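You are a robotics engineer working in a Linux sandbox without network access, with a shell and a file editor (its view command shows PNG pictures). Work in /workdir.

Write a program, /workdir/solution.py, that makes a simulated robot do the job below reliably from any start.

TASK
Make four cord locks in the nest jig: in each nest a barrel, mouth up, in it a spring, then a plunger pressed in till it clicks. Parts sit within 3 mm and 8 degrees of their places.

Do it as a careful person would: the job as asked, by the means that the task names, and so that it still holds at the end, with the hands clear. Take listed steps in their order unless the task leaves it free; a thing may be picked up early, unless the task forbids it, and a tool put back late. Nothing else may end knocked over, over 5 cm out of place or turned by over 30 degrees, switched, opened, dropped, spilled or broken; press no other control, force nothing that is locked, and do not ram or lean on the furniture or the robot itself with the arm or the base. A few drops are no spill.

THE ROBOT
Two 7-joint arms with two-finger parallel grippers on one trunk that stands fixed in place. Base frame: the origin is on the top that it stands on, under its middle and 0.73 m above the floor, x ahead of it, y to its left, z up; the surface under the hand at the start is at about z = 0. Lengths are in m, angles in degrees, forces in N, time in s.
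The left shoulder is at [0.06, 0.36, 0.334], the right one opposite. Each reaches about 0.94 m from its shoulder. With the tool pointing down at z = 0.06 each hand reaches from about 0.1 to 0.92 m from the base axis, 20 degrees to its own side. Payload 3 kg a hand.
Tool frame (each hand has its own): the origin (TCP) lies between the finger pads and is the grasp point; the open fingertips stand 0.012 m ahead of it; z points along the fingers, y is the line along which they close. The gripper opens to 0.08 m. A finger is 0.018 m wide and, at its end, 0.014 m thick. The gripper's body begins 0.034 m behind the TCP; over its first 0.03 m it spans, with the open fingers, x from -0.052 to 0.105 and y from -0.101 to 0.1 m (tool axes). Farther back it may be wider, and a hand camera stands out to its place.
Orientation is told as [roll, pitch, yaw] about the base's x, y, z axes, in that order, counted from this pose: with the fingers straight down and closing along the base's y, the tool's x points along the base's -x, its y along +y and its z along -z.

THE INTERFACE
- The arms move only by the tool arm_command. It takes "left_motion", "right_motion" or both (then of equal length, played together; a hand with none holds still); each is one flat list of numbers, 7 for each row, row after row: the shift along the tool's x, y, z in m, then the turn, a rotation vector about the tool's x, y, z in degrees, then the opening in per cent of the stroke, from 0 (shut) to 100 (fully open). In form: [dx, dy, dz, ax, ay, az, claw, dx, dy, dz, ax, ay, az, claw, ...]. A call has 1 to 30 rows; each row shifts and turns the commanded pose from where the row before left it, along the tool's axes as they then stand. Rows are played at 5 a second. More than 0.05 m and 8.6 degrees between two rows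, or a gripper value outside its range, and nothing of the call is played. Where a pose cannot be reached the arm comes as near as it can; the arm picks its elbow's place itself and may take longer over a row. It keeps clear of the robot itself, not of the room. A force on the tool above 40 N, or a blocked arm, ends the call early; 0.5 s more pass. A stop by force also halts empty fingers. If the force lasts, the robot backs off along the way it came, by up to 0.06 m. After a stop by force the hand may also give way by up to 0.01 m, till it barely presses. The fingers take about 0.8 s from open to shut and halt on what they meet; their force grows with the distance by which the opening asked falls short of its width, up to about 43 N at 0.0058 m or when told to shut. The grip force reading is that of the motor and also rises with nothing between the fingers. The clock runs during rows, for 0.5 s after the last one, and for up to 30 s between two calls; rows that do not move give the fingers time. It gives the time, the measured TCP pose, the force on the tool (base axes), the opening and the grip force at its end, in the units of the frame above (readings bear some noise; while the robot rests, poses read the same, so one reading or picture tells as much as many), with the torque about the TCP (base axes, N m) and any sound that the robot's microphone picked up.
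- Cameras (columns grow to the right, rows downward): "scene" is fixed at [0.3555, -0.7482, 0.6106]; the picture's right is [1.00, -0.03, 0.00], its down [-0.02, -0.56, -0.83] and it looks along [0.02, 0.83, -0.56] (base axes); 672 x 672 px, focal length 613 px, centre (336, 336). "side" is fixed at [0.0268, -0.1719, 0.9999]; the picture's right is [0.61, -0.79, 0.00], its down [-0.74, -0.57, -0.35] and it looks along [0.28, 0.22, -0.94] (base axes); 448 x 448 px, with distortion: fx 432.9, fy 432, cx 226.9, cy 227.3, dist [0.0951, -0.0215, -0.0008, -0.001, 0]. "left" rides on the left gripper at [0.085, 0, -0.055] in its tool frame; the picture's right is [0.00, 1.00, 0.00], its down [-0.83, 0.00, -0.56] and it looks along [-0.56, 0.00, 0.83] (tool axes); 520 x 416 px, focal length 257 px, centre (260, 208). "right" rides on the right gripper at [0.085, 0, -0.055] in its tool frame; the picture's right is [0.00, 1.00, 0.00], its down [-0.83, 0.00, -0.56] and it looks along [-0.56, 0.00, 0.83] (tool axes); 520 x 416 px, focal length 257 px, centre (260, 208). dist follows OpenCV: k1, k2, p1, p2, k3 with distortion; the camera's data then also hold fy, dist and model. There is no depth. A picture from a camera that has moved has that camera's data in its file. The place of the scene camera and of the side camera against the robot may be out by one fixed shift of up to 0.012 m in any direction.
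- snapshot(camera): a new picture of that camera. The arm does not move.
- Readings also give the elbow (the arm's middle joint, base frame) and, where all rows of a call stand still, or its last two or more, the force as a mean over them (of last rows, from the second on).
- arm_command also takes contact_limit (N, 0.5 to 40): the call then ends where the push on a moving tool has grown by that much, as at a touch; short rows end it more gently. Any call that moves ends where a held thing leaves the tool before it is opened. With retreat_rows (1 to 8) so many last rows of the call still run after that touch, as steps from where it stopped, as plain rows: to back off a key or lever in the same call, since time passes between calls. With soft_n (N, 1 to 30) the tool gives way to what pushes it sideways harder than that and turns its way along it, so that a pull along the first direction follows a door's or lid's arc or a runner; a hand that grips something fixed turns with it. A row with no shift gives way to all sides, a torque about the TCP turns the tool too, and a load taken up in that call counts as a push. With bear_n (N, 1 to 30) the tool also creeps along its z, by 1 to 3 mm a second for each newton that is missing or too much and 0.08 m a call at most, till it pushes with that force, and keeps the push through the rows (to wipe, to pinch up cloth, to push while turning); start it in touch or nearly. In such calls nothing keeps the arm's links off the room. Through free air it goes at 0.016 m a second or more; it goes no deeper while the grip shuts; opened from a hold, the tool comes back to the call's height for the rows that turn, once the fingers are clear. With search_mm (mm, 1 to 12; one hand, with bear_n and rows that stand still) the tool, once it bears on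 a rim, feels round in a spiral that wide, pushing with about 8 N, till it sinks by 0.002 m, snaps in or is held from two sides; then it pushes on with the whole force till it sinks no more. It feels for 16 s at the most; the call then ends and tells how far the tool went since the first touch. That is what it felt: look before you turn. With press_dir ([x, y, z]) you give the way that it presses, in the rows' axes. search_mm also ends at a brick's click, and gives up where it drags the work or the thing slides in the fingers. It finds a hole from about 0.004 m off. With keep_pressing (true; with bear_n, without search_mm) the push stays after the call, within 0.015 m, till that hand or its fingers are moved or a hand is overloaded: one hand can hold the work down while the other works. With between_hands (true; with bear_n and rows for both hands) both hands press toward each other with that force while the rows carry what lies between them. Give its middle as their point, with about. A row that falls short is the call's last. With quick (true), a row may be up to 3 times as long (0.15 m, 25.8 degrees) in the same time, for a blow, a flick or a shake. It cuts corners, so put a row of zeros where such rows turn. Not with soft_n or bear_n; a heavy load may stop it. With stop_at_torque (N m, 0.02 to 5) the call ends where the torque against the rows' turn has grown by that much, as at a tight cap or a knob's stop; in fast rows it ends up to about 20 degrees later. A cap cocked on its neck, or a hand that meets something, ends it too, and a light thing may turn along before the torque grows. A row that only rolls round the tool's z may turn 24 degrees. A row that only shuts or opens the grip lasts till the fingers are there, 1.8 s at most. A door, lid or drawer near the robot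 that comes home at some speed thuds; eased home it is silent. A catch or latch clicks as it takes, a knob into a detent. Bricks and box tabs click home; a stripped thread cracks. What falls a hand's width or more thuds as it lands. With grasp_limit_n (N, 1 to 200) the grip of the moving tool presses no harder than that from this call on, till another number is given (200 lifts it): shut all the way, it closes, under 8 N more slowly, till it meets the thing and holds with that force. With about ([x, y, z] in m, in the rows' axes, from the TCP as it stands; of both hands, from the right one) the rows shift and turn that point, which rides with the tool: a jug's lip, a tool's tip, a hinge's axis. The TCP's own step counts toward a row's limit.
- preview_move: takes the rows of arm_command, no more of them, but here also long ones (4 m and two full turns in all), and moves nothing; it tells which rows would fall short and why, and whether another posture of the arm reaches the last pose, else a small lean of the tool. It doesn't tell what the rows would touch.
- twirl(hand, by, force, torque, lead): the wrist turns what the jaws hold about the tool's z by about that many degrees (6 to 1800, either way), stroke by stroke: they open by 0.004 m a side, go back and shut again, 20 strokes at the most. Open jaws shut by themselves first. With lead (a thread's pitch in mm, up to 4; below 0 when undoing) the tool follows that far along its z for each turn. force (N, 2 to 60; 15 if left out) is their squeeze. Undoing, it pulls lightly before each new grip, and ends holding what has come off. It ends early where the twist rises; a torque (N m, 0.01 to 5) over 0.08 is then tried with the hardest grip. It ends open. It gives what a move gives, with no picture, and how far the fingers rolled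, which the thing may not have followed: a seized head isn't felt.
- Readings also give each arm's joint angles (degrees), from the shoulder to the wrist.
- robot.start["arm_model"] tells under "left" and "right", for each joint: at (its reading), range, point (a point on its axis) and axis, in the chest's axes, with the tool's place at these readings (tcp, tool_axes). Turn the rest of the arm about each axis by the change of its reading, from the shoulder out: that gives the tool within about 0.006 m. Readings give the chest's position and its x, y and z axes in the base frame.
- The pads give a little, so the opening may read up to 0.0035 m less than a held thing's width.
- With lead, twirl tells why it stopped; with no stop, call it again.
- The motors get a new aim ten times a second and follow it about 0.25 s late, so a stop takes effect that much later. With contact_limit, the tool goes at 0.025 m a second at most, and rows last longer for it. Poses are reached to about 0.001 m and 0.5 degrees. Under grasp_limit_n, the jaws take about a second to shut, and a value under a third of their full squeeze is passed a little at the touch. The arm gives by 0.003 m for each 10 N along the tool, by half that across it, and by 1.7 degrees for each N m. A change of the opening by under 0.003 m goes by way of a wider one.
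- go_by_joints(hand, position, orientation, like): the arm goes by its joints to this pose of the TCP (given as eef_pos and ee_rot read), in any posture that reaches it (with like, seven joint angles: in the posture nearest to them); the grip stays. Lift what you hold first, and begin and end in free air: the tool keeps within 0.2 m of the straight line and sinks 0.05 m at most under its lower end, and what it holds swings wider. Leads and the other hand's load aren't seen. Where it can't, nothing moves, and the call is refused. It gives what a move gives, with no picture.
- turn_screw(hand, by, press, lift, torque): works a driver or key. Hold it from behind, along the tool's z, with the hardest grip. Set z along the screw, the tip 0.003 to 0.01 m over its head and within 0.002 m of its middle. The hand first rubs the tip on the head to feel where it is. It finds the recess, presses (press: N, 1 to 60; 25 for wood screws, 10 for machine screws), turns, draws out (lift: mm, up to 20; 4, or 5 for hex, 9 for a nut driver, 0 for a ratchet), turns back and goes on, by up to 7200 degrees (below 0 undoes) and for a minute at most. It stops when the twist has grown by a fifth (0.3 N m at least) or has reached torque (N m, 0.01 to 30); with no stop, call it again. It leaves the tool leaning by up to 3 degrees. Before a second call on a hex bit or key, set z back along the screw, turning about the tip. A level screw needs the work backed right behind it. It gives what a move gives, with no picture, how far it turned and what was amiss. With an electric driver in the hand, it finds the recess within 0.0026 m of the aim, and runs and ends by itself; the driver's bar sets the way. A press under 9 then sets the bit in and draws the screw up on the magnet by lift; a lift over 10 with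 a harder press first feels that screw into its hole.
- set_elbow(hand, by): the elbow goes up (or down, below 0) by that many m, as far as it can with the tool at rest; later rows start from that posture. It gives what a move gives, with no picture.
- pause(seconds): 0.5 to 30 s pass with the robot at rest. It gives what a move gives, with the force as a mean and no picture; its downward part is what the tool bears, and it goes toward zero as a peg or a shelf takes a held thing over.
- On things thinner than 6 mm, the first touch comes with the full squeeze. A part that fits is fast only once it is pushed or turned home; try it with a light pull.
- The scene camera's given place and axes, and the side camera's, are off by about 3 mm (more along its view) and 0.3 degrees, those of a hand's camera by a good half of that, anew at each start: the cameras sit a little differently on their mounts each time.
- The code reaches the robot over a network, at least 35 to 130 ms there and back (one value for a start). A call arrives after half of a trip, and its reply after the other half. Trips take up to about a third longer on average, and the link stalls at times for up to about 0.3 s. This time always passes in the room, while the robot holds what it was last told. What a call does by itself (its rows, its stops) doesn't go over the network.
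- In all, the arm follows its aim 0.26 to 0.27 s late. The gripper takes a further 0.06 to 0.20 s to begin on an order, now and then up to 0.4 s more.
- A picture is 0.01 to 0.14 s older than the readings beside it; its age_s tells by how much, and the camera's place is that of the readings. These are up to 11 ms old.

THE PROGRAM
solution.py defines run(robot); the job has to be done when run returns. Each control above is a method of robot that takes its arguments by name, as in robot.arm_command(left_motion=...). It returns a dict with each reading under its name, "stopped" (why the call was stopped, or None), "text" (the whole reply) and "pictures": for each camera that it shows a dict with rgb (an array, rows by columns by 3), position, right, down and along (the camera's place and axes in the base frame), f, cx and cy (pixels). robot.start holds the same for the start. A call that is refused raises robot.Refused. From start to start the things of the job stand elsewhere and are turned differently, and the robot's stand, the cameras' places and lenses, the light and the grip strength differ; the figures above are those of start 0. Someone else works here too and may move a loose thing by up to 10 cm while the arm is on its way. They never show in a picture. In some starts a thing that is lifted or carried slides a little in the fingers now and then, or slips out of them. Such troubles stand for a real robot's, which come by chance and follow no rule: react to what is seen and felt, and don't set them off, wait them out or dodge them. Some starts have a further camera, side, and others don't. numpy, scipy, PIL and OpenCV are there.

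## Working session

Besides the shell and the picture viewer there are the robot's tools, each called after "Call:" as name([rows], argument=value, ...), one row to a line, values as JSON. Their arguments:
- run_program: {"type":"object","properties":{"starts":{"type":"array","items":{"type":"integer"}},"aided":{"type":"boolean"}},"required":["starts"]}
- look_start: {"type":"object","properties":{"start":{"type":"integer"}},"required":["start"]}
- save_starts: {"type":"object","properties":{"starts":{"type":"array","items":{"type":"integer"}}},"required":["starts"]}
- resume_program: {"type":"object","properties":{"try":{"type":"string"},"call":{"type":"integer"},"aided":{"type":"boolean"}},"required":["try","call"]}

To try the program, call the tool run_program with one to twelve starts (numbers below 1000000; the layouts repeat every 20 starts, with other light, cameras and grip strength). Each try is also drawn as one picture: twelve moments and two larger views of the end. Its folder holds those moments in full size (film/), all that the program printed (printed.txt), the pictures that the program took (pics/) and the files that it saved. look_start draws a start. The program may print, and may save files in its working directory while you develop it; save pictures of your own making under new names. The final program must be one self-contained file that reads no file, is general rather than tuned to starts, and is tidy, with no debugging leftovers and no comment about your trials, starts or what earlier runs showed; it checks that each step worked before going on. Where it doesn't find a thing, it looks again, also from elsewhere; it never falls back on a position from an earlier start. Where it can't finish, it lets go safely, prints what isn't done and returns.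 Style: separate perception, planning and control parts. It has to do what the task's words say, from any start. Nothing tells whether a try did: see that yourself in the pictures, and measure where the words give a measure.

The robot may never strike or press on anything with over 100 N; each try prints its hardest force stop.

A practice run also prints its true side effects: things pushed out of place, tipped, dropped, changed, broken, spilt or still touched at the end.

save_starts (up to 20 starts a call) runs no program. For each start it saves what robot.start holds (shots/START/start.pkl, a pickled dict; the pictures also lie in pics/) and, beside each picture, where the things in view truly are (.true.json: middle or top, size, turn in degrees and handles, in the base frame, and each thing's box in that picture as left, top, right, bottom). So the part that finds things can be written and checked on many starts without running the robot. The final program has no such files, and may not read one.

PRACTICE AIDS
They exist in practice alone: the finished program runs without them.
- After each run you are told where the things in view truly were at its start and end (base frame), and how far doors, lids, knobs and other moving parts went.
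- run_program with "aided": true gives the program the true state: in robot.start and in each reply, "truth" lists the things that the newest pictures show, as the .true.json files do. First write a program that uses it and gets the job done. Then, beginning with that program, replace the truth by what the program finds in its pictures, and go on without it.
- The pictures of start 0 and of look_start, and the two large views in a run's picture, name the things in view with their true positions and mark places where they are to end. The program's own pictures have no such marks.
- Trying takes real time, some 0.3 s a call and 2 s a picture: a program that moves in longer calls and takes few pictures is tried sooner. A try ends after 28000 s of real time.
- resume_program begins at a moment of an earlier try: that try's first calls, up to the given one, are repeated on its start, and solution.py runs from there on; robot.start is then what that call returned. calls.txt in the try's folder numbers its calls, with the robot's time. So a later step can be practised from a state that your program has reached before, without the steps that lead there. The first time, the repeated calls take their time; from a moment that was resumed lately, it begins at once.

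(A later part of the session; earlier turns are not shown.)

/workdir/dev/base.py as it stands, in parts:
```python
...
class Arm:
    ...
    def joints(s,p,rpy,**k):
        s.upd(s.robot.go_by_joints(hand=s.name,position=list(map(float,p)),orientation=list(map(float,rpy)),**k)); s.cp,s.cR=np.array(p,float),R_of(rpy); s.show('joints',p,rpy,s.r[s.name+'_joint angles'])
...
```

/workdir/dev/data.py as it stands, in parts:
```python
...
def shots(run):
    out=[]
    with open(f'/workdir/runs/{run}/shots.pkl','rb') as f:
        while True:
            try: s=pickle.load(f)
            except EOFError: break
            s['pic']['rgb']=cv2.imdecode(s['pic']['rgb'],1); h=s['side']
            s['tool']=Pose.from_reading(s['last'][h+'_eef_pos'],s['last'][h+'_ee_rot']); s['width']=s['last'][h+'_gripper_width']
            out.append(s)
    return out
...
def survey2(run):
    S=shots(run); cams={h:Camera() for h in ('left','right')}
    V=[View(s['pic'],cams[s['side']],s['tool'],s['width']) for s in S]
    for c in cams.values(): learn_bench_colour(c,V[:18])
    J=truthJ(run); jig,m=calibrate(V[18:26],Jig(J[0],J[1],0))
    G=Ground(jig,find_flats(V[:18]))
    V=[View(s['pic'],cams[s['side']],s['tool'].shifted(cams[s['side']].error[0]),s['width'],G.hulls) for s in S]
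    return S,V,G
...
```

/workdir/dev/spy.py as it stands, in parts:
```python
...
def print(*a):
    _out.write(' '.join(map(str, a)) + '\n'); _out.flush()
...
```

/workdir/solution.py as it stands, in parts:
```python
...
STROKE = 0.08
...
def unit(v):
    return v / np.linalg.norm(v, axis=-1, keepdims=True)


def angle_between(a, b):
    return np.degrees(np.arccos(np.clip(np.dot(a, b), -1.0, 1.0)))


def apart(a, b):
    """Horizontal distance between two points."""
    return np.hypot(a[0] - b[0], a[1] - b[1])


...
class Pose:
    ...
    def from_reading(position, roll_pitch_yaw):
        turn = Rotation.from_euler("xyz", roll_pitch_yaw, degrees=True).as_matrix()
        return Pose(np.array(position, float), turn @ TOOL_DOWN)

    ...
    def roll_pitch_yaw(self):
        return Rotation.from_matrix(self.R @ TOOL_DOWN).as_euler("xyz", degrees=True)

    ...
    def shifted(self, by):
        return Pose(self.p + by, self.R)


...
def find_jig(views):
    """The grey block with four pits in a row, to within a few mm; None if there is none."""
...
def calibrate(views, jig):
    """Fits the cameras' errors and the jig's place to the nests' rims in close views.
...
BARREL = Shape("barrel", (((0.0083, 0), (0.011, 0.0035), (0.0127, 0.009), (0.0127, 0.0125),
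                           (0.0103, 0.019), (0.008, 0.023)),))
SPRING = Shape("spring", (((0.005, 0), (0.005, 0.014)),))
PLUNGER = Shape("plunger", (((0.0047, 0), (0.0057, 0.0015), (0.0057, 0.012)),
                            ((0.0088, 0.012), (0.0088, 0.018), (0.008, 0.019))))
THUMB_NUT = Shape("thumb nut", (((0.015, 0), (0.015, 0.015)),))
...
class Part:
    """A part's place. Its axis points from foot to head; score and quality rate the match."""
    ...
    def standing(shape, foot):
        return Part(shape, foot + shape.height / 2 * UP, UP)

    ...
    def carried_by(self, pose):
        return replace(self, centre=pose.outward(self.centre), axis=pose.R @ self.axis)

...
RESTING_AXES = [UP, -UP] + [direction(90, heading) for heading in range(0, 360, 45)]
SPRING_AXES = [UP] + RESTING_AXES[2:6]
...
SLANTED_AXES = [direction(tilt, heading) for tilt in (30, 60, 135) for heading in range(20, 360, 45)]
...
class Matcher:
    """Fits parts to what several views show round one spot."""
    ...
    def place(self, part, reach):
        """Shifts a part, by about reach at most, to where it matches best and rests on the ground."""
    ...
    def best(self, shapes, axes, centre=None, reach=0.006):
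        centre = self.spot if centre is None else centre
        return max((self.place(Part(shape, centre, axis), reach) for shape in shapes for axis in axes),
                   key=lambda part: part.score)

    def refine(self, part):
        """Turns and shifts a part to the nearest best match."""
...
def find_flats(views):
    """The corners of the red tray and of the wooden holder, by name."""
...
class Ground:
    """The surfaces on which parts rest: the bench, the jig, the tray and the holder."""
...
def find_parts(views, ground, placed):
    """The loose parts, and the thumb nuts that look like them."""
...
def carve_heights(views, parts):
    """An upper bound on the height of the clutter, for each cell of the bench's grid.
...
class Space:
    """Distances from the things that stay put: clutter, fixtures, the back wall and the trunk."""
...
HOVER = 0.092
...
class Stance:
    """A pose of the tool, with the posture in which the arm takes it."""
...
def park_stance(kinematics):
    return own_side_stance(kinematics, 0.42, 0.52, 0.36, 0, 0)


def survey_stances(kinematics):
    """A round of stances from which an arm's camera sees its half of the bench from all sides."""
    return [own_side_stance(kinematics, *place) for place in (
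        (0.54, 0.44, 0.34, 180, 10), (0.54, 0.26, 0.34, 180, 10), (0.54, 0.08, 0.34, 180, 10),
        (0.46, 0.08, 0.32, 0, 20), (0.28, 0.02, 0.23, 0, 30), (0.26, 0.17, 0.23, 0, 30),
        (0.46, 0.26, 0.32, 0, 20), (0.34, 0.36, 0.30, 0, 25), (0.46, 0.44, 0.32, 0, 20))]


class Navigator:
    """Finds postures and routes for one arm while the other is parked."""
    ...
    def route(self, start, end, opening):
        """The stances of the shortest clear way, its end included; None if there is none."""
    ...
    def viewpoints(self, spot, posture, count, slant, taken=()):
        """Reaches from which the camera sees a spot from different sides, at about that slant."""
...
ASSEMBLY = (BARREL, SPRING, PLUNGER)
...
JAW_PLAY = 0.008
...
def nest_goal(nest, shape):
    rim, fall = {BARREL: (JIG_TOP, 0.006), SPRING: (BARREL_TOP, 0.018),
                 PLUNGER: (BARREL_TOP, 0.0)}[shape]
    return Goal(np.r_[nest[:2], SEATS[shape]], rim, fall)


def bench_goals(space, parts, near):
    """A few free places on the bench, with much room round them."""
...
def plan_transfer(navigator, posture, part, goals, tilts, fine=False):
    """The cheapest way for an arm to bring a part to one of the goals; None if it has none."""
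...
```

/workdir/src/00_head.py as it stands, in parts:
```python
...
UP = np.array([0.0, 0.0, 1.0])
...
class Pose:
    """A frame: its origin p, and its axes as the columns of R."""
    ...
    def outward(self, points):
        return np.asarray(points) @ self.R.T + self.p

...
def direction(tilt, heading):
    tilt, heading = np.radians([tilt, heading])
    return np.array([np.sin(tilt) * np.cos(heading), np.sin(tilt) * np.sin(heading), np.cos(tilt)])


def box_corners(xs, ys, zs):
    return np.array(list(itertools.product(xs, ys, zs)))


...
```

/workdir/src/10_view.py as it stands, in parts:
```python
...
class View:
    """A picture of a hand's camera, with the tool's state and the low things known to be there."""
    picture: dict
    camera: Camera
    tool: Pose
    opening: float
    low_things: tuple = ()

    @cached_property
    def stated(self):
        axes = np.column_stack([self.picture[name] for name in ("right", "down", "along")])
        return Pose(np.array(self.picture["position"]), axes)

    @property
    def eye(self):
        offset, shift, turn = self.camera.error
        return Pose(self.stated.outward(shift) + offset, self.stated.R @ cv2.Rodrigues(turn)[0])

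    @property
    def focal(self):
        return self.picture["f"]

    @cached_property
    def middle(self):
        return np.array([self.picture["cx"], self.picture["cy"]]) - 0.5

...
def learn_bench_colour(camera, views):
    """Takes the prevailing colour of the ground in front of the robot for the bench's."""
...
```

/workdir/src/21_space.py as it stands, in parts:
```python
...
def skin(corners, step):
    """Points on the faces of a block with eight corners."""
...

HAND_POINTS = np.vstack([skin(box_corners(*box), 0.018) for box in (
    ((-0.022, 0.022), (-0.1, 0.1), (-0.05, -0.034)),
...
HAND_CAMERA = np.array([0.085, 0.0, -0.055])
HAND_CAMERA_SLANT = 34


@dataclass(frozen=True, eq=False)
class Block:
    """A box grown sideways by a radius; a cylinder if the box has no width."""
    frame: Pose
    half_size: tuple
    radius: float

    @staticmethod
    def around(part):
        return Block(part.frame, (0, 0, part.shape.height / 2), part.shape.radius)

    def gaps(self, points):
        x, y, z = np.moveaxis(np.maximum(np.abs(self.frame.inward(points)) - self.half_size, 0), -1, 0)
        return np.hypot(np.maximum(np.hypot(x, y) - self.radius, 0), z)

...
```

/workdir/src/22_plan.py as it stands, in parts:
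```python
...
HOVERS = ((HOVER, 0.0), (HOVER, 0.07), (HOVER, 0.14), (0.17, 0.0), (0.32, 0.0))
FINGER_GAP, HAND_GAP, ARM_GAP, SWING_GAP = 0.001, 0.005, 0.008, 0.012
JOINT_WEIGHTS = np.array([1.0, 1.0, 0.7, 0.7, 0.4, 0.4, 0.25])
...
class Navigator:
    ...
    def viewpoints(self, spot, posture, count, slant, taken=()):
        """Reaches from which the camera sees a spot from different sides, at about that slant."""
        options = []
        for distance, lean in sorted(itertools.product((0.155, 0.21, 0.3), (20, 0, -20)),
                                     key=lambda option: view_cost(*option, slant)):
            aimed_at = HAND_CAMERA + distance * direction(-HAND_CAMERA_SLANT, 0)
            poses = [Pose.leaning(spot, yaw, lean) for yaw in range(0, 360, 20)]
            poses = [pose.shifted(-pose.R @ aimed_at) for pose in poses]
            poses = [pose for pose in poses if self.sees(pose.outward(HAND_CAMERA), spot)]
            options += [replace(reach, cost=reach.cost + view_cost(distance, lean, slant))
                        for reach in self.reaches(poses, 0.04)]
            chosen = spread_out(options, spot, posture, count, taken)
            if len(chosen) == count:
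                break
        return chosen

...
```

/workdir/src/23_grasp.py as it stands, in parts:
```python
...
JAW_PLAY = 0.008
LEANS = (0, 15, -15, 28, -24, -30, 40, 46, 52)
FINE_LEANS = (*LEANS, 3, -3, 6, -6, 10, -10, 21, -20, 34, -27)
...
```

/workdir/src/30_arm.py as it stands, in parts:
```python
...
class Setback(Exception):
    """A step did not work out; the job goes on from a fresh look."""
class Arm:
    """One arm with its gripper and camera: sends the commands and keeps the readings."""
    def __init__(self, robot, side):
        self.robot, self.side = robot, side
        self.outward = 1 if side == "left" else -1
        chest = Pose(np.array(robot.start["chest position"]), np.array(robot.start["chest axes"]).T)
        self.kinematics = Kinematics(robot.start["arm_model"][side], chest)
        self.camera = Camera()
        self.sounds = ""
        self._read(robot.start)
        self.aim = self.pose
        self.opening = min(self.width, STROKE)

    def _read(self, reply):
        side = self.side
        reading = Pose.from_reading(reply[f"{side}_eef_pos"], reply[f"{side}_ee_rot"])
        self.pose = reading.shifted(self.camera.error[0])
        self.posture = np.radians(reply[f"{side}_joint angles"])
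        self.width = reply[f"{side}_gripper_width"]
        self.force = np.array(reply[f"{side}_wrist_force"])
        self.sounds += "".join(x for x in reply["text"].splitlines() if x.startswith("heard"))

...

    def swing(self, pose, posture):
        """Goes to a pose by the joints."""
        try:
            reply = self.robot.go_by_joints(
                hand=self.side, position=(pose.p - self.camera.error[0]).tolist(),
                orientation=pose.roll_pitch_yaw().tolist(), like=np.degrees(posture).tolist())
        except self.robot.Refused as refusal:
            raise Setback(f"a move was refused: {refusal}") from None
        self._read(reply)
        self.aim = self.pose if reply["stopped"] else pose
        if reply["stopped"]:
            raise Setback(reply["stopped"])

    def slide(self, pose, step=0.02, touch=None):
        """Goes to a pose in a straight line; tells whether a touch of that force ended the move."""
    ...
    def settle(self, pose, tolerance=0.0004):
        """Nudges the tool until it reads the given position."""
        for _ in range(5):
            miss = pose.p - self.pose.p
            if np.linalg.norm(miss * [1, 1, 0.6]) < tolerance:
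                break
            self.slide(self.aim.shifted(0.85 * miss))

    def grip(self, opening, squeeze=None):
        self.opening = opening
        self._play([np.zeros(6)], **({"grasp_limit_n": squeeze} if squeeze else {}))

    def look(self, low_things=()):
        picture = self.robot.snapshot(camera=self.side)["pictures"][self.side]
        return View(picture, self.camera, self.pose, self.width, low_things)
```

View /workdir/v/a.png

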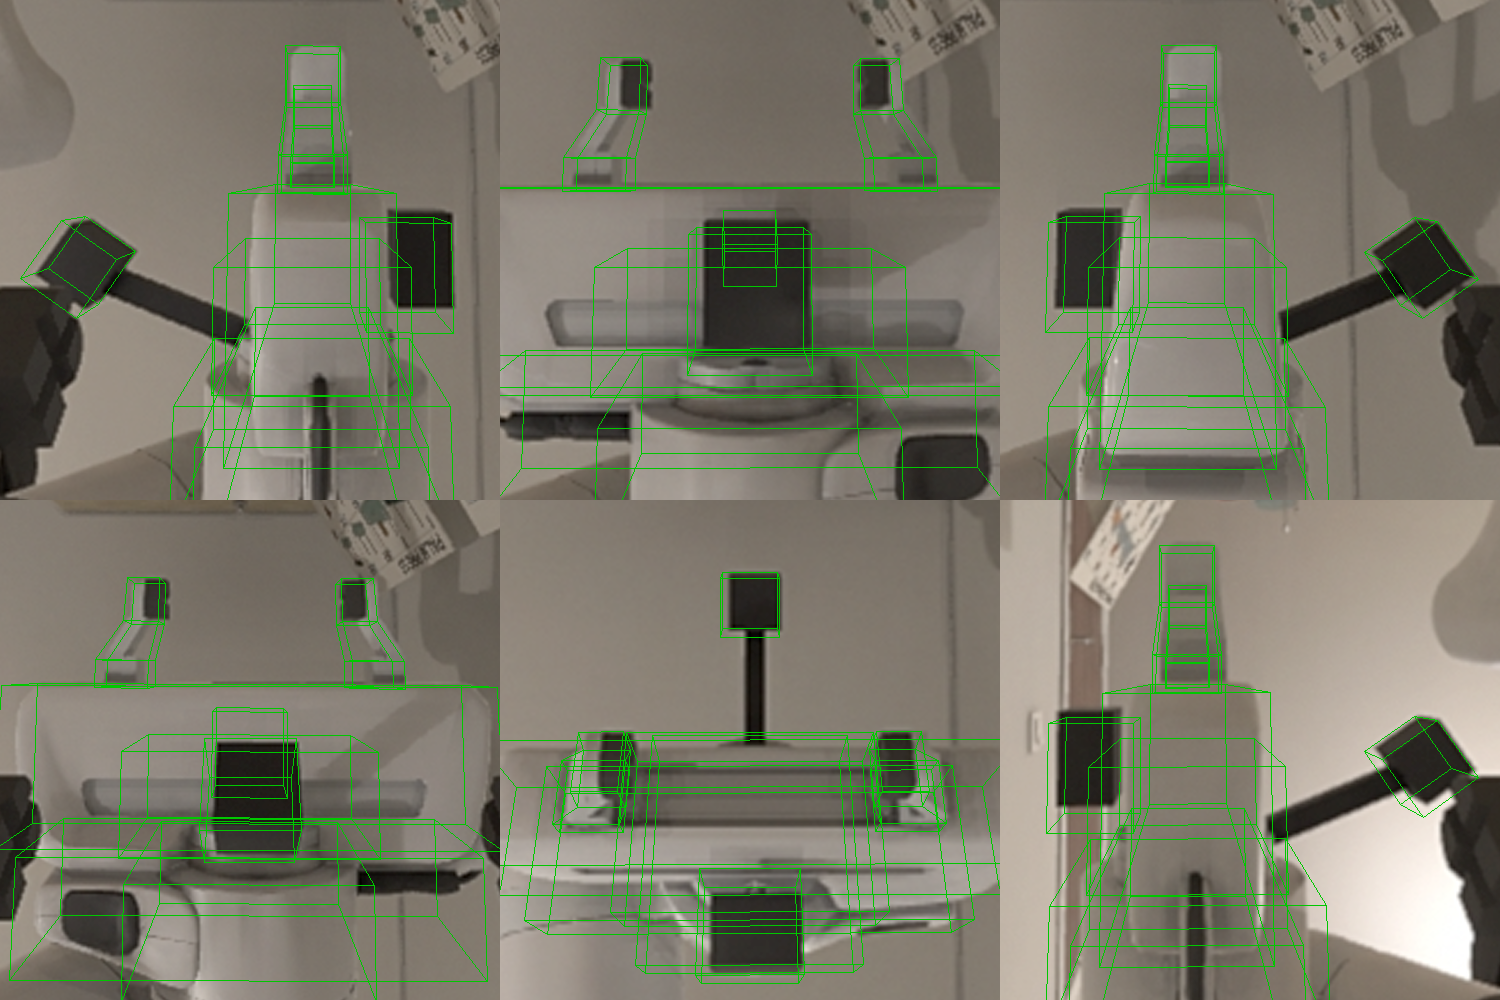

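```bash
cd /workdir && python - <<'E'
p='src/21_space.py'; s=open(p).read()
a=s.index('HAND_POINTS = '); b=s.index('@dataclass(frozen=True, eq=False)\nclass Block')
s=s[:a]+'''HAND_CAMERA_SLANT = 34
HAND_CAMERA = Pose(np.array([0.085, 0.0, -0.055]),
                   Rotation.from_euler("y", -HAND_CAMERA_SLANT, degrees=True).as_matrix())
# The gripper's body, its flange, the block on its side, the last link with its two lugs,
# and the camera with its stalk.
HAND_POINTS = np.vstack([skin(corners, 0.016) for corners in (
    box_corners((-0.02, 0.02), (-0.102, 0.102), (-0.1, -0.034)),
    box_corners((-0.032, 0.032), (-0.04, 0.04), (-0.103, -0.075)),
    box_corners((-0.052, -0.037), (-0.016, 0.016), (-0.08, -0.045)),
    box_corners((-0.044, 0.044), (-0.035, 0.035), (-0.13, -0.103)),
    box_corners((-0.028, 0.028), (-0.09, 0.09), (-0.145, -0.103)),
    box_corners((0.035, 0.08), (-0.004, 0.004), (-0.095, -0.07)),
    HAND_CAMERA.outward(box_corners((-0.012, 0.012), (-0.012, 0.012), (-0.024, 0))))])
LOAD_POINTS = skin(box_corners((-0.012, 0.012), (-0.012, 0.012), (0.012, 0.024)), 0.013)


'''+s[b:]
open(p,'w').write(s)
p='src/22_plan.py'; s=open(p).read()
s=s.replace("aimed_at = HAND_CAMERA + distance * direction(-HAND_CAMERA_SLANT, 0)","aimed_at = HAND_CAMERA.outward(distance * UP)").replace("outward(HAND_CAMERA)","outward(HAND_CAMERA.p)")
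s=s.replace("0.001, 0.005, 0.008, 0.012","0.001, 0.004, 0.008, 0.012")
open(p,'w').write(s)
p='src/23_grasp.py'; s=open(p).read()
s=s.replace("LEANS = (0, 15, -15, 28, -24, -30, 40, 46, 52)","LEANS = (0, 15, -15, 28, -24, 38, -29, 44, 49, -33, 54)")
open(p,'w').write(s)
E
export OMP_NUM_THREADS=1;(python dev/t19.py 0 > v/o0.txt 2>&1 & python dev/t19.py 1 > v/o1.txt 2>&1; wait); cat v/o1.txt v/o0.txt
```

```text
008_start102 wall 0.732
   p [ 0.56 -0.16] 0 0.004 r c2.1 l-10/-10 x0 h0.09 r2,3 v2 17.3s
008_start105 wall 0.736
   p [0.23 0.1 ] 180 0 l c4.8 l49/-33 x-6 h0.09 r1,3 v2 [0.428 0.4   0.   ] | r c5.6 l49/-33 x-6 h0.09 r2,1 v2 [0.14  0.178 0.   ] 1.9s
008_start111 wall 0.732
008_start114 wall 0.692
   p [ 0.06 -0.07] 0 0 l c2.7 l-24/-24 x3 h0.09 r2,1 v2 | r c4.4 l-29/-29 x6 h0.09 rNone,None v1 6.7s
   p [ 0.42 -0.23] 180 0.008 l c7.3 l38/-30 x-6 h0.09 r3,3 v2 [0.44 0.26 0.  ] | r c8.4 l38/-30 x-6 h0.09 r2,3 v2 [0.44 0.26 0.  ] 8.1s
   s [0.09 0.05] 0 0 l c3.6 l-24/-24 x0 h0.09 r2,1 v2 | r c3.7 l-24/-24 x0 h0.09 r2,1 v2 2.9s
008_start118 wall 0.732
   b [ 0.08 -0.01] 0 0 l c7.4 l54/54 x-7 h0.09 r1,1 v2 | r c7.4 l54/54 x-7 h0.09 r1,1 v2 2.9s
   p [ 0.22 -0.09] 90 0 l c4.3 l-29/52 x0 h0.09 r2,2 v2 [0.486 0.254 0.   ] | r c5.0 l-29/52 x0 h0.09 r2,1 v2 [ 0.142 -0.178  0.   ] 1.9s
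   s [ 0.43 -0.38] 0 0.004 r c3.2 l-6/-6 x0 h0.09 r1,2 v2 12.8s
008_start100 wall 0.732
008_start104 wall 0.692
   b [0.06 0.13] 0 0 l c5.7 l38/38 x-3 h0.09 r1,1 v1 | r c4.4 l28/28 x-3 h0.09 r2,1 v1 5.5s
   b [0.09 0.05] 0 0 l c4.7 l-24/-24 x0 h0.09 r2,1 v2 | r c4.8 l-24/-24 x0 h0.09 r2,1 v2 3.6s
   b [0.43 0.13] 0 0 l c3.7 l-15/-15 x0 h0.09 r1,3 v2 | r c4.1 l-24/-24 x0 h0.09 r2,2 v2 2.7s
008_start109 wall 0.692
   b [0.07 0.16] 0 0 l c5.7 l44/44 x-3 h0.09 r1,2 v1 | r c4.2 l-24/-24 x0 h0.09 r2,1 v2 4.7s
   s [0.07 0.04] 0 0 l c5.1 l38/38 x-3 h0.09 r1,1 v2 | r c5.0 l38/38 x-3 h0.09 r2,1 v2 3.4s
008_start113 wall 0.732
   b [0.18 0.27] 0 0 l c6.1 l44/44 x-3 h0.09 r1,1 v2 | r c3.4 l-15/-15 x0 h0.09 r2,1 v2 3.6s
   s [ 0.05 -0.12] 0 0 l c3.6 l-33/-33 x3 h0.09 r2,1 v2 | r c5.0 l44/44 x-3 h0.09 r1,1 v1 4.9s
008_start117 wall 0.732
   b [ 0.07 -0.07] 0 0 l c3.9 l-24/-24 x0 h0.09 r2,1 v2 | r c5.0 l-33/-33 x3 h0.09 r2,None v2 3.6s
   p [ 0.49 -0.32] 0 0 r c3.5 l-15/-15 x6 h0.09 r3,3 v2 3.2s
   s [ 0.33 -0.43] 0 0 l c4.2 l-24/-24 x0 h0.09 r3,1 v2 | r c5.4 l28/28 x-3 h0.09 rNone,None v2 4.8s
```

```bash
cd /workdir && cat > src/14_close.py <<'E'


# ---- Close looks ----------------------------------------------------------------------

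@dataclass
class Scene:
    """All that is known of the bench; locks lists, for each nest, the parts fitted in it."""
    ground: Ground
    clutter: np.ndarray
    loose: list
    locks: list

    def parts(self, but=None):
        return [part for part in self.loose + sum(self.locks, []) if part is not but]


def identify(views, guess, scene):
    """The kind, place and attitude of the part that close views show near a guess."""
    matcher = Matcher(views, guess.centre, scene.ground, scene.parts(but=guess))
    if guess.shape is SPRING:
        rests = [matcher.best([SPRING], [axis]) for axis in SPRING_AXES]
    else:
        rests = [matcher.best([BARREL, PLUNGER], [axis]) for axis in RESTING_AXES]
        rests.append(matcher.best([THUMB_NUT], [UP]))
    rest = matcher.place(max(rests, key=lambda part: part.score), 0.002)
    if abs(rest.axis[2]) < 0.5:
        return matcher.refine(rest)
    free = matcher.refine(matcher.best([rest.shape], [rest.axis] + SLANTED_AXES, rest.centre, 0.004))
    print('identify', rest.shape.name, rest.centre, round(rest.tilt), round(rest.quality, 2), 'free', round(free.tilt), round(free.score / rest.score, 2), np.round([r.score / rest.score for r in rests], 2))
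    return free if free.score > 1.1 * rest.score and angle_between(free.axis, rest.axis) > 18 else rest


def relocate(views, part, scene):
    return Matcher(views, part.centre, scene.ground, scene.parts(but=part)).place(part, 0.005)
E
python - <<'E'
p='/workdir/src/30_arm.py'; s=open(p).read()
s=s.replace('''        self.outward = 1 if side == "left" else -1
''','')
s=s.replace('''    def swing(self, pose, posture):
        """Goes to a pose by the joints."""
''','''    def swing(self, stance):
        """Goes to a stance by the joints."""
        pose, posture = stance.pose, stance.posture
''')
open(p,'w').write(s)
E
cat > src/31_job.py <<'E'


SQUEEZES = {BARREL: 20, SPRING: 6, PLUNGER: 30}


class Job:
    def __init__(self, robot):
        self.arms = [Arm(robot, side) for side in ("right", "left")]
        self.active = None
        self.scene = None
        self.spaces = {}

    def navigator(self, arm, trim=0.0):
        if trim not in self.spaces:
            self.spaces[trim] = Space(self.scene.ground, self.scene.clutter, trim)
        other, = (other for other in self.arms if other is not arm)
        return Navigator(arm.kinematics, other.kinematics, self.spaces[trim], self.scene.parts())

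    def travel(self, arm, stance):
        if self.active is not arm:
            self.park()
        self.active = arm
        here = Stance(arm.pose, arm.posture)
        for trim in (0.0, 0.004, 0.008):
            if route := self.navigator(arm, trim).route(here, stance, arm.width):
                for stop in route:
                    arm.swing(stop)
                return
        raise Setback("no clear way")

    def park(self):
        if self.active:
            self.travel(self.active, park_stance(self.active.kinematics))
            self.active = None

    def look(self, arm):
        return arm.look(self.scene.ground.hulls)

    def look_at(self, spot, count, slant, arms=None, taken=()):
        def rating(option):
            arm, reaches = option
            return sum(reach.cost - 10 for reach in reaches) + 1.5 * (arm is not self.active)

        eyes = [view.eye.p for view in taken]
        arm, reaches = min(((arm, self.navigator(arm).viewpoints(spot, arm.posture, count, slant, eyes))
                            for arm in arms or self.arms), key=rating)
        views = []
        for reach in reaches:
            self.travel(arm, reach.hover)
            views.append(self.look(arm))
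        return views

    def survey(self):
        views = []
        for arm in self.arms:
            for stance in survey_stances(arm.kinematics):
                arm.swing(stance)
                views.append(arm.look())
            arm.swing(park_stance(arm.kinematics))
            learn_bench_colour(arm.camera, views)
        jig = find_jig(views)
        ground = Ground(jig, find_flats(views))
        views = [replace(view, low_things=ground.hulls) for view in views]
        locks = self.scene.locks if self.scene else [[], [], [], []]
        self.scene, self.spaces = Scene(ground, carve_heights(views, []), [], locks), {}
        close = [view for arm in self.arms[::-1]
                 for view in self.look_at(jig.nests().mean(0), 4, 14, [arm])]
        jig, misfit = calibrate(close, jig)
        print('jig', jig, misfit, [a.camera.error.ravel() for a in self.arms])
        ground = Ground(jig, find_flats(views))
        views = [replace(view, low_things=ground.hulls) for view in views + close]
        loose = find_parts(views, ground, sum(locks, []))
        self.scene, self.spaces = Scene(ground, carve_heights(views, loose + sum(locks, [])), loose, locks), {}
        for p in loose: print('found', p.shape.name, p.centre, round(p.tilt), round(p.quality, 2))

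    def update(self, old, new):
        self.scene.loose = [part for part in self.scene.loose if part is not old] + [new] * bool(new)

    def plan(self, part, goal):
        bench = bench_goals(self.navigator(self.arms[0]).space, self.scene.parts(but=part), part.centre)
        if goal and part.tilt == 0:
            aim = [goal], [0]
        else:
            aim = bench, [0, 5, 9, 13] if part.tilt < 110 else [96, 103, 110]
        for trim in (0.0, 0.004, 0.008):
            for goals, tilts in (aim, (bench, [part.tilt])):
                plans = [(plan.cost + 0.6 * (arm is not self.active), arm, plan) for arm in self.arms
                         if (plan := plan_transfer(self.navigator(arm, trim), arm.posture, part,
                                                   goals, tilts, trim > 0))]
                if plans:
                    return min(plans, key=lambda option: option[0])[1:]
        raise Setback("no grasp")

    def handle(self, guess, nest):
        views = self.look_at(guess.centre, 2, 34)
        part = identify(views, guess, self.scene)
        if part.tilt:
            views += self.look_at(part.centre, 2, 54, taken=views)
            part = identify(views, guess, self.scene)
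        if not part.convincing:
            raise Setback("part not there")
        self.update(guess, part)
        goal = None if nest is None else nest_goal(self.scene.ground.jig.nests()[nest], part.shape)
        arm, plan = self.plan(part, goal)
        print('plan', arm.side, part.shape.name, part.centre, part.axis, plan.grip.lean, plan.grip.pad_x, plan.put.pose.roll_pitch_yaw(), plan.goal.spot, round(plan.cost, 1))
        opening = plan.grip.width + JAW_PLAY
        arm.grip(opening)
        self.travel(arm, plan.pick.hover)
        view = self.look(arm)
        seen = relocate([view], part, self.scene)
        print('hover', (seen.centre - part.centre) * 1000, round(seen.quality, 2))
        if not seen.convincing or apart(seen.centre, part.centre) > 0.004:
            raise Setback("part moved")
        seen = relocate([v for v in views if v.camera is arm.camera] + [view], part, self.scene)
        print('PART', part.shape.name, seen.centre.round(5).tolist(), part.axis.tolist(), plan.held.centre.tolist(), plan.held.axis.tolist())
        pick = plan.pick.pose.shifted((seen.centre - part.centre) * [1, 1, 0])
        way = unit(plan.pick.hover.pose.p - plan.pick.pose.p)
        arm.slide(pick.shifted(0.022 * way), 0.015)
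        arm.settle(pick.shifted(0.022 * way), 0.001)
        if arm.slide(arm.aim.shifted(-0.022 * way), 0.005, touch=4):
            raise Setback("touch on the way")
        arm.settle(pick)
        arm.grip(0.0, SQUEEZES[part.shape])
        self.look(arm)
        if not -0.004 < arm.width - plan.grip.width < 0.0015:
            raise Setback("bad width")
        self.update(part, None)
        arm.slide(plan.pick.hover.pose, 0.012)
        self.look(arm)
        self.travel(arm, plan.put.hover)
        self.look(arm)
        above = plan.put.pose.shifted(0.012 * UP)
        arm.slide(above, 0.012)
        arm.settle(above)
        self.look(arm)
        arm.sounds = ""
        press = plan.goal is goal and part.shape is PLUNGER
        touched = arm.slide(arm.aim.shifted(-(0.012 + 0.002 * press) * UP), 0.003, touch=10 if press else 3)
        print('put', touched, (arm.pose.p - plan.put.pose.p) * 1000, arm.sounds)
        arm.grip(opening)
        arm.slide(plan.put.hover.pose, 0.015)
        self.look(arm)
        if plan.goal is goal:
            self.scene.locks[nest].append(Part.standing(part.shape, goal.spot))
        else:
            self.update(None, plan.held.carried_by(plan.put.pose))

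    def work(self):
        nests = self.scene.ground.jig.nests()
        for _ in range(30):
            strays = [p for p in self.scene.loose if min(apart(p.centre, n) for n in nests) < 0.025]
            if strays:
                self.handle(strays[0], None)
                continue
            nest = int(np.argmin([len(lock) for lock in self.scene.locks]))
            if len(self.scene.locks[nest]) == 3:
                return
            shape = ASSEMBLY[len(self.scene.locks[nest])]
            parts = [p for p in self.scene.loose if p.shape is shape]
            if not parts:
                raise Setback("none found")
            self.handle(min(parts, key=lambda p: apart(p.centre, nests[nest]) + 0.3 * (p.tilt > 0)), nest)

    def run(self):
        for arm in self.arms:
            arm.slide(arm.aim.shifted(max(0, 0.33 - arm.aim.p[2]) * UP))
            arm.slide(park_stance(arm.kinematics).pose, step=0.045)
        for _ in range(5):
            try:
                self.survey()
                self.work()
                self.look_at(self.scene.ground.jig.nests().mean(0), 4, 14)
                break
            except Setback as setback:
                print('SETBACK', setback)
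                arm = self.active
                self.look(arm)
                arm.grip(min(arm.width + 0.008, STROKE))
                arm.slide(arm.aim.shifted(max(0, HOVER - arm.aim.p[2]) * UP))
                self.park()
        self.park()


def run(robot):
    Job(robot).run()
E
python - <<'E'
p='/workdir/src/10_view.py'; s=open(p).read()
s=s.replace('''    tool: Pose
    opening: float
    low_things: tuple = ()
''','''    reading: Pose
    opening: float
    low_things: tuple = ()

    @property
    def tool(self):
        return self.reading.shifted(self.camera.error[0])
''')
open(p,'w').write(s)
p='/workdir/src/30_arm.py'; s=open(p).read()
s=s.replace('''        reading = Pose.from_reading(reply[f"{side}_eef_pos"], reply[f"{side}_ee_rot"])
        self.pose = reading.shifted(self.camera.error[0])
''','''        self.reading = Pose.from_reading(reply[f"{side}_eef_pos"], reply[f"{side}_ee_rot"])
''')
s=s.replace('''    def _read(self, reply):''','''    @property
    def pose(self):
        return self.reading.shifted(self.camera.error[0])

    def _read(self, reply):''')
s=s.replace("View(picture, self.camera, self.pose,","View(picture, self.camera, self.reading,")
open(p,'w').write(s)
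p='/workdir/dev/data.py'; s=open(p).read()
s=s.replace("s['tool'].shifted(cams[s['side']].error[0])","s['tool']")
open(p,'w').write(s)
E
cat src/*.py dev/spy.py > solution.py; python -c "import solution"; rm -f out.txt
```

```text
(no output)
```

Call:
run_program(starts=[101,103], aided=true)

```text
start 101: the program ran to its end; ended at 620 s after 503 calls; force stops 0; side effects: none; picture: runs/010_start101/film.png
truly, at the start (base frame, m): big ball barrel middle [0.294, 0.137, 0.016], turned 79.0 degrees; big ball barrel middle [0.398, 0.207, 0.012], turned 71.0 degrees; big ball barrel middle [0.379, -0.12, 0.012], turned -19.0 degrees; short steel spring middle [0.152, -0.211, 0.003], turned 89.0 degrees; big ball barrel middle [0.179, -0.014, 0.012], turned 45.0 degrees; short steel spring middle [0.409, -0.406, 0.003], turned 102.0 degrees; big plunger middle [0.201, -0.122, 0.01], turned 138.0 degrees; big plunger middle [0.257, -0.085, 0.01], turned 22.0 degrees; big plunger middle [0.206, -0.165, 0.01], turned -29.0 degrees; big plunger middle [0.407, -0.061, 0.01], turned -167.0 degrees; short steel spring coils middle [0.409, -0.406, 0.01], slid to 0.0 (shut 0.0, open 0.007); spacer sleeve middle [0.375, -0.44, 0.038], turned 90.0 degrees; spacer sleeve middle [0.375, -0.5, 0.038], turned 90.0 degrees; palm press leaflet middle [0.554, -0.64, 0.133], turned -90.0 degrees; set of cord locks leaflet middle [0.587, -0.082, 0.133], turned -98.0 degrees; spring and plunger holder middle [0.33, -0.295, 0.006], turned -90.0 degrees
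truly, at the end (base frame, m): big ball barrel middle [0.305, -0.078, 0.02], turned 63.0 degrees; big ball barrel middle [0.305, -0.033, 0.02], turned 130.0 degrees; big ball barrel middle [0.305, -0.168, 0.02], turned -171.0 degrees; big ball barrel middle [0.305, -0.122, 0.02], turned 14.0 degrees; short steel spring middle [0.306, -0.034, 0.014], turned -50.0 degrees; big plunger middle [0.305, -0.122, 0.034], turned 137.0 degrees; big plunger middle [0.305, -0.168, 0.034], turned 64.0 degrees; big plunger middle [0.305, -0.033, 0.033], turned -14.0 degrees; big plunger middle [0.305, -0.078, 0.033], turned 149.0 degrees; spacer sleeve middle [0.375, -0.5, 0.038], turned 90.0 degrees; palm press leaflet middle [0.554, -0.64, 0.133], turned -90.0 degrees; spacer sleeve middle [0.375, -0.44, 0.038], turned 90.0 degrees; yellow inlet funnel middle [0.335, 0.66, 0.031], turned 90.0 degrees; black thumb nut middle [0.315, -0.495, 0.008], turned 90.0 degrees; funnel and spout holder middle [0.335, 0.59, 0.009], turned -90.0 degrees; brass nest die middle [0.255, -0.505, 0.01], turned 90.0 degrees
truly, parts that move: short steel spring coils slides from 0 (shut) to 7 (open) mm: 0 at the start, 0 to 0.5 on the way, 0 at the end

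start 103: the program crashed; ended at 439 s after 286 calls; force stops 0; side effects: none; picture: runs/010_start103/film.png
truly, at the start (base frame, m): big ball barrel middle [0.186, -0.103, 0.012], turned -74.0 degrees; big ball barrel middle [0.102, 0.129, 0.012], turned -176.0 degrees; big ball barrel middle [0.282, 0.324, 0.012], turned -21.0 degrees; big ball barrel middle [0.32, 0.275, 0.012], turned -85.0 degrees; big plunger middle [0.346, 0.055, 0.01], turned -36.0 degrees; big plunger middle [0.386, 0.002, 0.01], turned 42.0 degrees; big plunger middle [0.346, -0.057, 0.01], turned -127.0 degrees; big plunger middle [0.326, 0.103, 0.01], turned -7.0 degrees; set of cord locks leaflet middle [0.53, -0.043, 0.133], turned -89.0 degrees; spacer sleeve middle [0.325, -0.34, 0.038], turned 90.0 degrees; spring and plunger holder middle [0.28, -0.195, 0.006], turned -90.0 degrees; spacer sleeve middle [0.325, -0.4, 0.038], turned 90.0 degrees; palm press leaflet middle [0.504, -0.54, 0.133], turned -90.0 degrees; black thumb nut middle [0.265, -0.395, 0.008], turned 90.0 degrees
truly, at the end (base frame, m): big ball barrel middle [0.112, -0.15, 0.012], turned -75.0 degrees; big ball barrel middle [0.102, 0.129, 0.012], turned -176.0 degrees; short steel spring middle [0.2, -0.051, 0.003], turned -124.0 degrees; big ball barrel middle [0.282, 0.324, 0.012], turned -21.0 degrees; big ball barrel middle [0.32, 0.275, 0.012], turned -85.0 degrees; big plunger middle [0.346, 0.055, 0.01], turned -36.0 degrees; big plunger middle [0.386, 0.002, 0.01], turned 42.0 degrees; big plunger middle [0.346, -0.057, 0.01], turned -127.0 degrees; big plunger middle [0.326, 0.103, 0.01], turned -7.0 degrees; short steel spring coils middle [0.2, -0.051, 0.01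], slid to 0.0 (shut 0.0, open 0.007); spring and plunger holder middle [0.28, -0.195, 0.006], turned -90.0 degrees; black thumb nut middle [0.22, -0.34, 0.008], turned 90.0 degrees; palm press leaflet middle [0.504, -0.54, 0.133], turned -90.0 degrees; spacer sleeve middle [0.325, -0.34, 0.038], turned 90.0 degrees; brass nest die middle [0.205, -0.405, 0.01], turned 90.0 degrees; black thumb nut middle [0.265, -0.395, 0.008], turned 90.0 degrees
truly, parts that move: short steel spring coils slides from 0 (shut) to 7 (open) mm: 0 at the start, 0 to 0 on the way, 0 at the end
Traceback (most recent call last):
  File "solution.py", line 1543, in run
    self.work()
    ~~~~~~~~~^^
  File "solution.py", line 1534, in work
    self.handle(min(parts, key=lambda p: apart(p.centre, nests[nest]) + 0.3 * (p.tilt > 0)), nest)
    ~~~~~~~~~~~^^^^^^^^^^^^^^^^^^^^^^^^^^^^^^^^^^^^^^^^^^^^^^^^^^^^^^^^^^^^^^^^^^^^^^^^^^^^^^^^^^^
  File "solution.py", line 1480, in handle
    self.travel(arm, plan.pick.hover)
    ~~~~~~~~~~~^^^^^^^^^^^^^^^^^^^^^^
  File "solution.py", line 1399, in travel
    arm.swing(stop)
    ~~~~~~~~~^^^^^^
  File "solution.py", line 1333, in swing
    raise Setback(f"a move was refused: {refusal}") from None
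<run_path>.Setback: a move was refused: it found no way there; nothing moved

During handling of the above exception, another exception occurred:

Traceback (most recent call last):
  File "solution.py", line 1596, in run
    _run(_Spy(robot))
    ~~~~^^^^^^^^^^^^^
  File "solution.py", line 1557, in run
    Job(robot).run()
    ~~~~~~~~~~~~~~^^
  File "solution.py", line 1552, in run
    self.park()
    ~~~~~~~~~^^
  File "solution.py", line 1405, in park
    self.travel(self.active, park_stance(self.active.kinematics))
    ~~~~~~~~~~~^^^^^^^^^^^^^^^^^^^^^^^^^^^^^^^^^^^^^^^^^^^^^^^^^^
  File "solution.py", line 1401, in travel
    raise Setback("no clear way")
<run_path>.Setback: no clear way
```

```bash
cd /workdir; grep -v '^   \.' runs/010_start101/out.txt | grep -v '^found\|^PART' | cut -c1-190; echo; grep -v '^   \. [0-9]' runs/010_start103/out.txt | grep -v '^found\|^PART' | head -30 | cut -c1-220
```

```text
jig Jig(x=np.float64(0.3047559853336686), y=np.float64(-0.10086296722099418), yaw=np.float64(0.018992943981326005)) 0.04666389682897149 [array([ 0.0002, -0.0003, -0.    , -0.0009, -0.0004,  
identify barrel [ 0.3786 -0.1206  0.0115] 0 1.91 free 3 1.0 [1.   0.73 0.62 0.65 0.65 0.64 0.59 0.63 0.62 0.67 0.44]
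plan left barrel [ 0.3786 -0.1206  0.0115] [0. 0. 1.] 0 0.0 [0. 0. 0.] [ 0.3048 -0.1684  0.008 ] 2.1
hover [0.4167 0.2083 0.    ] 2.04
SETBACK bad width
jig Jig(x=np.float64(0.3047233353267969), y=np.float64(-0.10082250140043345), yaw=np.float64(0.007865394951422636)) 0.05491389680796387 [array([ 0.0003, -0.0003, -0.    , -0.0009, -0.0001,  
identify barrel [ 0.4493 -0.1256  0.0115] 0 1.93 free 0 1.0 [1.   0.75 0.69 0.64 0.68 0.7  0.65 0.61 0.69 0.71 0.55]
plan right barrel [ 0.4493 -0.1256  0.0115] [0. 0. 1.] -15 0.0 [   0.  -15. -150.] [ 0.3047 -0.1683  0.008 ] 3.9
hover [0.1042 0.2083 0.    ] 1.79
put False [ 0.827  -0.3333 -0.0305] 
identify barrel [ 0.1782 -0.0149  0.0115] 0 1.83 free 3 1.0 [1.   0.71 0.67 0.61 0.64 0.7  0.69 0.66 0.62 0.7  0.61]
plan left barrel [ 0.1782 -0.0149  0.0115] [0. 0. 1.] 0 0.0 [  0.   0. 120.] [ 0.3047 -0.1233  0.008 ] 2.2
hover [-0.4167  0.4167  0.    ] 1.88
put False [ 1.0088 -0.1217  0.0955] 
identify barrel [0.2932 0.1367 0.0155] 0 1.8 free 0 1.0 [1.   0.74 0.65 0.67 0.69 0.67 0.68 0.66 0.65 0.63 0.72]
plan right barrel [0.2932 0.1367 0.0155] [0. 0. 1.] 0 0.0 [ 0.  0. 75.] [ 0.3047 -0.0783  0.008 ] 3.1
hover [0.4167 0.2083 0.    ] 1.78
put False [-0.9555 -0.4333 -0.2101] 
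identify barrel [0.398  0.2067 0.0115] 0 1.9 free 0 1.0 [1.   0.72 0.65 0.64 0.7  0.64 0.63 0.61 0.69 0.63 0.51]
plan right barrel [0.398  0.2067 0.0115] [0. 0. 1.] 0 0.0 [ 0.  0. 90.] [ 0.3047 -0.0333  0.008 ] 2.0
hover [-0.1042  0.1042  0.    ] 1.95
put False [ 0.2507  0.3667 -0.4101] 
identify spring [ 0.3873 -0.2027  0.007 ] 0 0.71 free 4 1.01 [1.   0.62 0.48 0.39 0.69]
plan left spring [ 0.3873 -0.2027  0.007 ] [0. 0. 1.] 0 0.0 [ 0.  0. 30.] [ 0.3047 -0.1683  0.0105] 2.4
hover [0.     0.2083 0.    ] 0.77
put False [-0.4974 -0.4217  0.3955] 
identify spring [ 0.4069 -0.1664  0.007 ] 0 0.83 free 3 1.0 [1.   0.69 0.55 0.44 0.68]
plan left spring [ 0.4069 -0.1664  0.007 ] [0. 0. 1.] 0 0.0 [  0.   0. -45.] [ 0.3047 -0.1233  0.0105] 2.2
hover [ 0.     -0.1042  0.    ] 0.87
put False [ 0.1088 -0.4217  0.7955] 
identify spring [ 0.1515 -0.2114  0.007 ] 0 0.54 free 0 1.0 [1.   0.46 0.31 0.31 0.4 ]
plan left spring [ 0.1515 -0.2114  0.007 ] [0. 0. 1.] -15 0.0 [  0. -15. 135.] [ 0.3047 -0.0783  0.0105] 2.8
hover [-0.3125 -0.2083  0.    ] 0.77
put False [0.3594 0.934  1.075 ] 
identify spring [ 0.4087 -0.4065  0.007 ] 0 0.68 free 3 1.01 [1.   0.39 0.32 0.65 0.53]
plan left spring [ 0.4087 -0.4065  0.007 ] [0. 0. 1.] -24 0.0 [  0. -24. 135.] [ 0.3047 -0.0333  0.0105] 4.2
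hover [ 0.4167 -0.4167  0.    ] 0.76
put False [-0.3235  0.123  -0.1277] 
identify plunger [ 0.2566 -0.0862  0.0095] 0 1.56 free 6 1.06 [ 1.01  0.63  0.47  0.36  0.4   0.6   0.49  0.36  0.38  0.42 -0.01]
plan left plunger [ 0.2566 -0.0862  0.0095] [0. 0. 1.] 0 0.0 [   0.    0. -135.] [ 0.3047 -0.1683  0.024 ] 1.7
hover [ 0.1042 -0.3125  0.    ] 1.8
put False [-0.0974 -0.5217  0.0955] 
identify plunger [ 0.201  -0.123   0.0095] 0 1.84 free 4 1.02 [1.   0.75 0.55 0.44 0.49 0.62 0.67 0.55 0.49 0.55 0.02]
plan left plunger [ 0.201  -0.123   0.0095] [0. 0. 1.] 0 0.0 [  0.   0. 120.] [ 0.3047 -0.1233  0.024 ] 1.1
hover [-0.625  -0.1042  0.    ] 1.86
put False [ 0.2088  0.8783 -0.4045] 
identify plunger [ 0.4073 -0.0618  0.0095] 0 1.81 free 3 1.0 [ 1.    0.68  0.48  0.43  0.44  0.56  0.53  0.52  0.47  0.43 -0.18]
plan left plunger [ 0.4073 -0.0618  0.0095] [0. 0. 1.] 0 0.0 [  0.   0. -60.] [ 0.3047 -0.0783  0.024 ] 1.0
hover [-0.7292  0.4167  0.    ] 1.75
put False [ 0.815  -0.0217 -0.8045] heard: snap
identify plunger [ 0.2062 -0.166   0.0095] 0 1.76 free 4 1.04 [ 1.    0.78  0.51  0.53  0.45  0.44  0.55  0.55  0.58  0.56 -0.21]
plan left plunger [ 0.2062 -0.166   0.0095] [0. 0. 1.] 0 0.0 [   0.    0. -120.] [ 0.3047 -0.0333  0.024 ] 1.0
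hover [0.     0.4167 0.    ] 1.84
put False [ 0.0211 -1.1217 -0.6045] heard: snap
real 448 cpu 72

jig Jig(x=np.float64(0.255720956939816), y=np.float64(-0.00047573547112260195), yaw=np.float64(0.017496337618356183)) 0.0436877859412636 [array([ 0.0003,  0.0003,  0.    ,  0.0005,  0.0001,  0.0004, -0.0028,  0.0009,  0.
SETBACK part not there
jig Jig(x=np.float64(0.25590082961956945), y=np.float64(-0.00046066933482854063), yaw=np.float64(0.04916916034146557)) 0.03424227315440499 [array([ 0.0003,  0.0003, -0.    ,  0.0005,  0.0006,  0.0004, -0.0002,  0.0002,  
identify barrel [ 0.1128 -0.1507  0.0115] 0 1.89 free 0 1.0 [1.   0.75 0.69 0.69 0.63 0.68 0.68 0.7  0.65 0.69 0.51]
plan left barrel [ 0.1128 -0.1507  0.0115] [0. 0. 1.] 0 0.003 [  0.   0. 105.] [ 0.256 -0.068  0.008] 2.4
   . go_by_joints REFUSED it found no way there; nothing moved {'position': [0.113, -0.146, 0.22], 'orientation': [-0.472, 0.075, -172.474], 'like': [82.335, 2.57, 1.773, 133.334, -0.198, 44.578, -88.255]}
SETBACK a move was refused: it found no way there; nothing moved
jig Jig(x=np.float64(0.25579876837576154), y=np.float64(-0.00036640465469568105), yaw=np.float64(0.054505535110832684)) 0.04427859745102384 [array([ 0.0004,  0.0004, -0.    ,  0.0005,  0.0001,  0.0004, -0.0029,  0.0001, 
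identify barrel [ 0.1127 -0.1507  0.0115] 0 1.87 free 0 1.0 [1.   0.76 0.7  0.71 0.63 0.68 0.69 0.71 0.65 0.69 0.53]
plan left barrel [ 0.1127 -0.1507  0.0115] [0. 0. 1.] 0 0.003 [  0.   0. 105.] [ 0.2559 -0.0679  0.008 ] 2.4
   . go_by_joints REFUSED it found no way there; nothing moved {'position': [0.113, -0.147, 0.22], 'orientation': [-0.508, 0.145, -172.499], 'like': [82.341, 2.642, 1.776, 133.229, -0.3, 44.648, -88.199]}
SETBACK a move was refused: it found no way there; nothing moved
jig Jig(x=np.float64(0.25575575466449213), y=np.float64(-0.0004790801520933099), yaw=np.float64(0.052363180561890064)) 0.03833795255446451 [array([ 0.0003,  0.0002, -0.    ,  0.0008,  0.0002,  0.0004, -0.0016, -0.0009,  
identify barrel [ 0.1125 -0.1504  0.0115] 0 1.9 free 3 1.0 [1.   0.78 0.71 0.72 0.64 0.69 0.7  0.73 0.67 0.7  0.59]
plan left barrel [ 0.1125 -0.1504  0.0115] [0. 0. 1.] 0 0.003 [  0.   0. 105.] [ 0.2558 -0.068   0.008 ] 2.4
   . go_by_joints REFUSED it found no way there; nothing moved {'position': [0.119, -0.147, 0.22], 'orientation': [-0.549, 1.616, -172.556], 'like': [82.416, 2.833, 1.389, 132.964, -2.37, 44.818, -87.084]}
SETBACK a move was refused: it found no way there; nothing moved
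Traceback (most recent call last):
  File "solution.py", line 1543, in run
    self.work()
    ~~~~~~~~~^^
  File "solution.py", line 1534, in work
    self.handle(min(parts, key=lambda p: apart(p.centre, nests[nest]) + 0.3 * (p.tilt > 0)), nest)
    ~~~~~~~~~~~^^^^^^^^^^^^^^^^^^^^^^^^^^^^^^^^^^^^^^^^^^^^^^^^^^^^^^^^^^^^^^^^^^^^^^^^^^^^^^^^^^^
  File "solution.py", line 1480, in handle
    self.travel(arm, plan.pick.hover)
    ~~~~~~~~~~~^^^^^^^^^^^^^^^^^^^^^^
  File "solution.py", line 1399, in travel
    arm.swing(stop)
    ~~~~~~~~~^^^^^^
```

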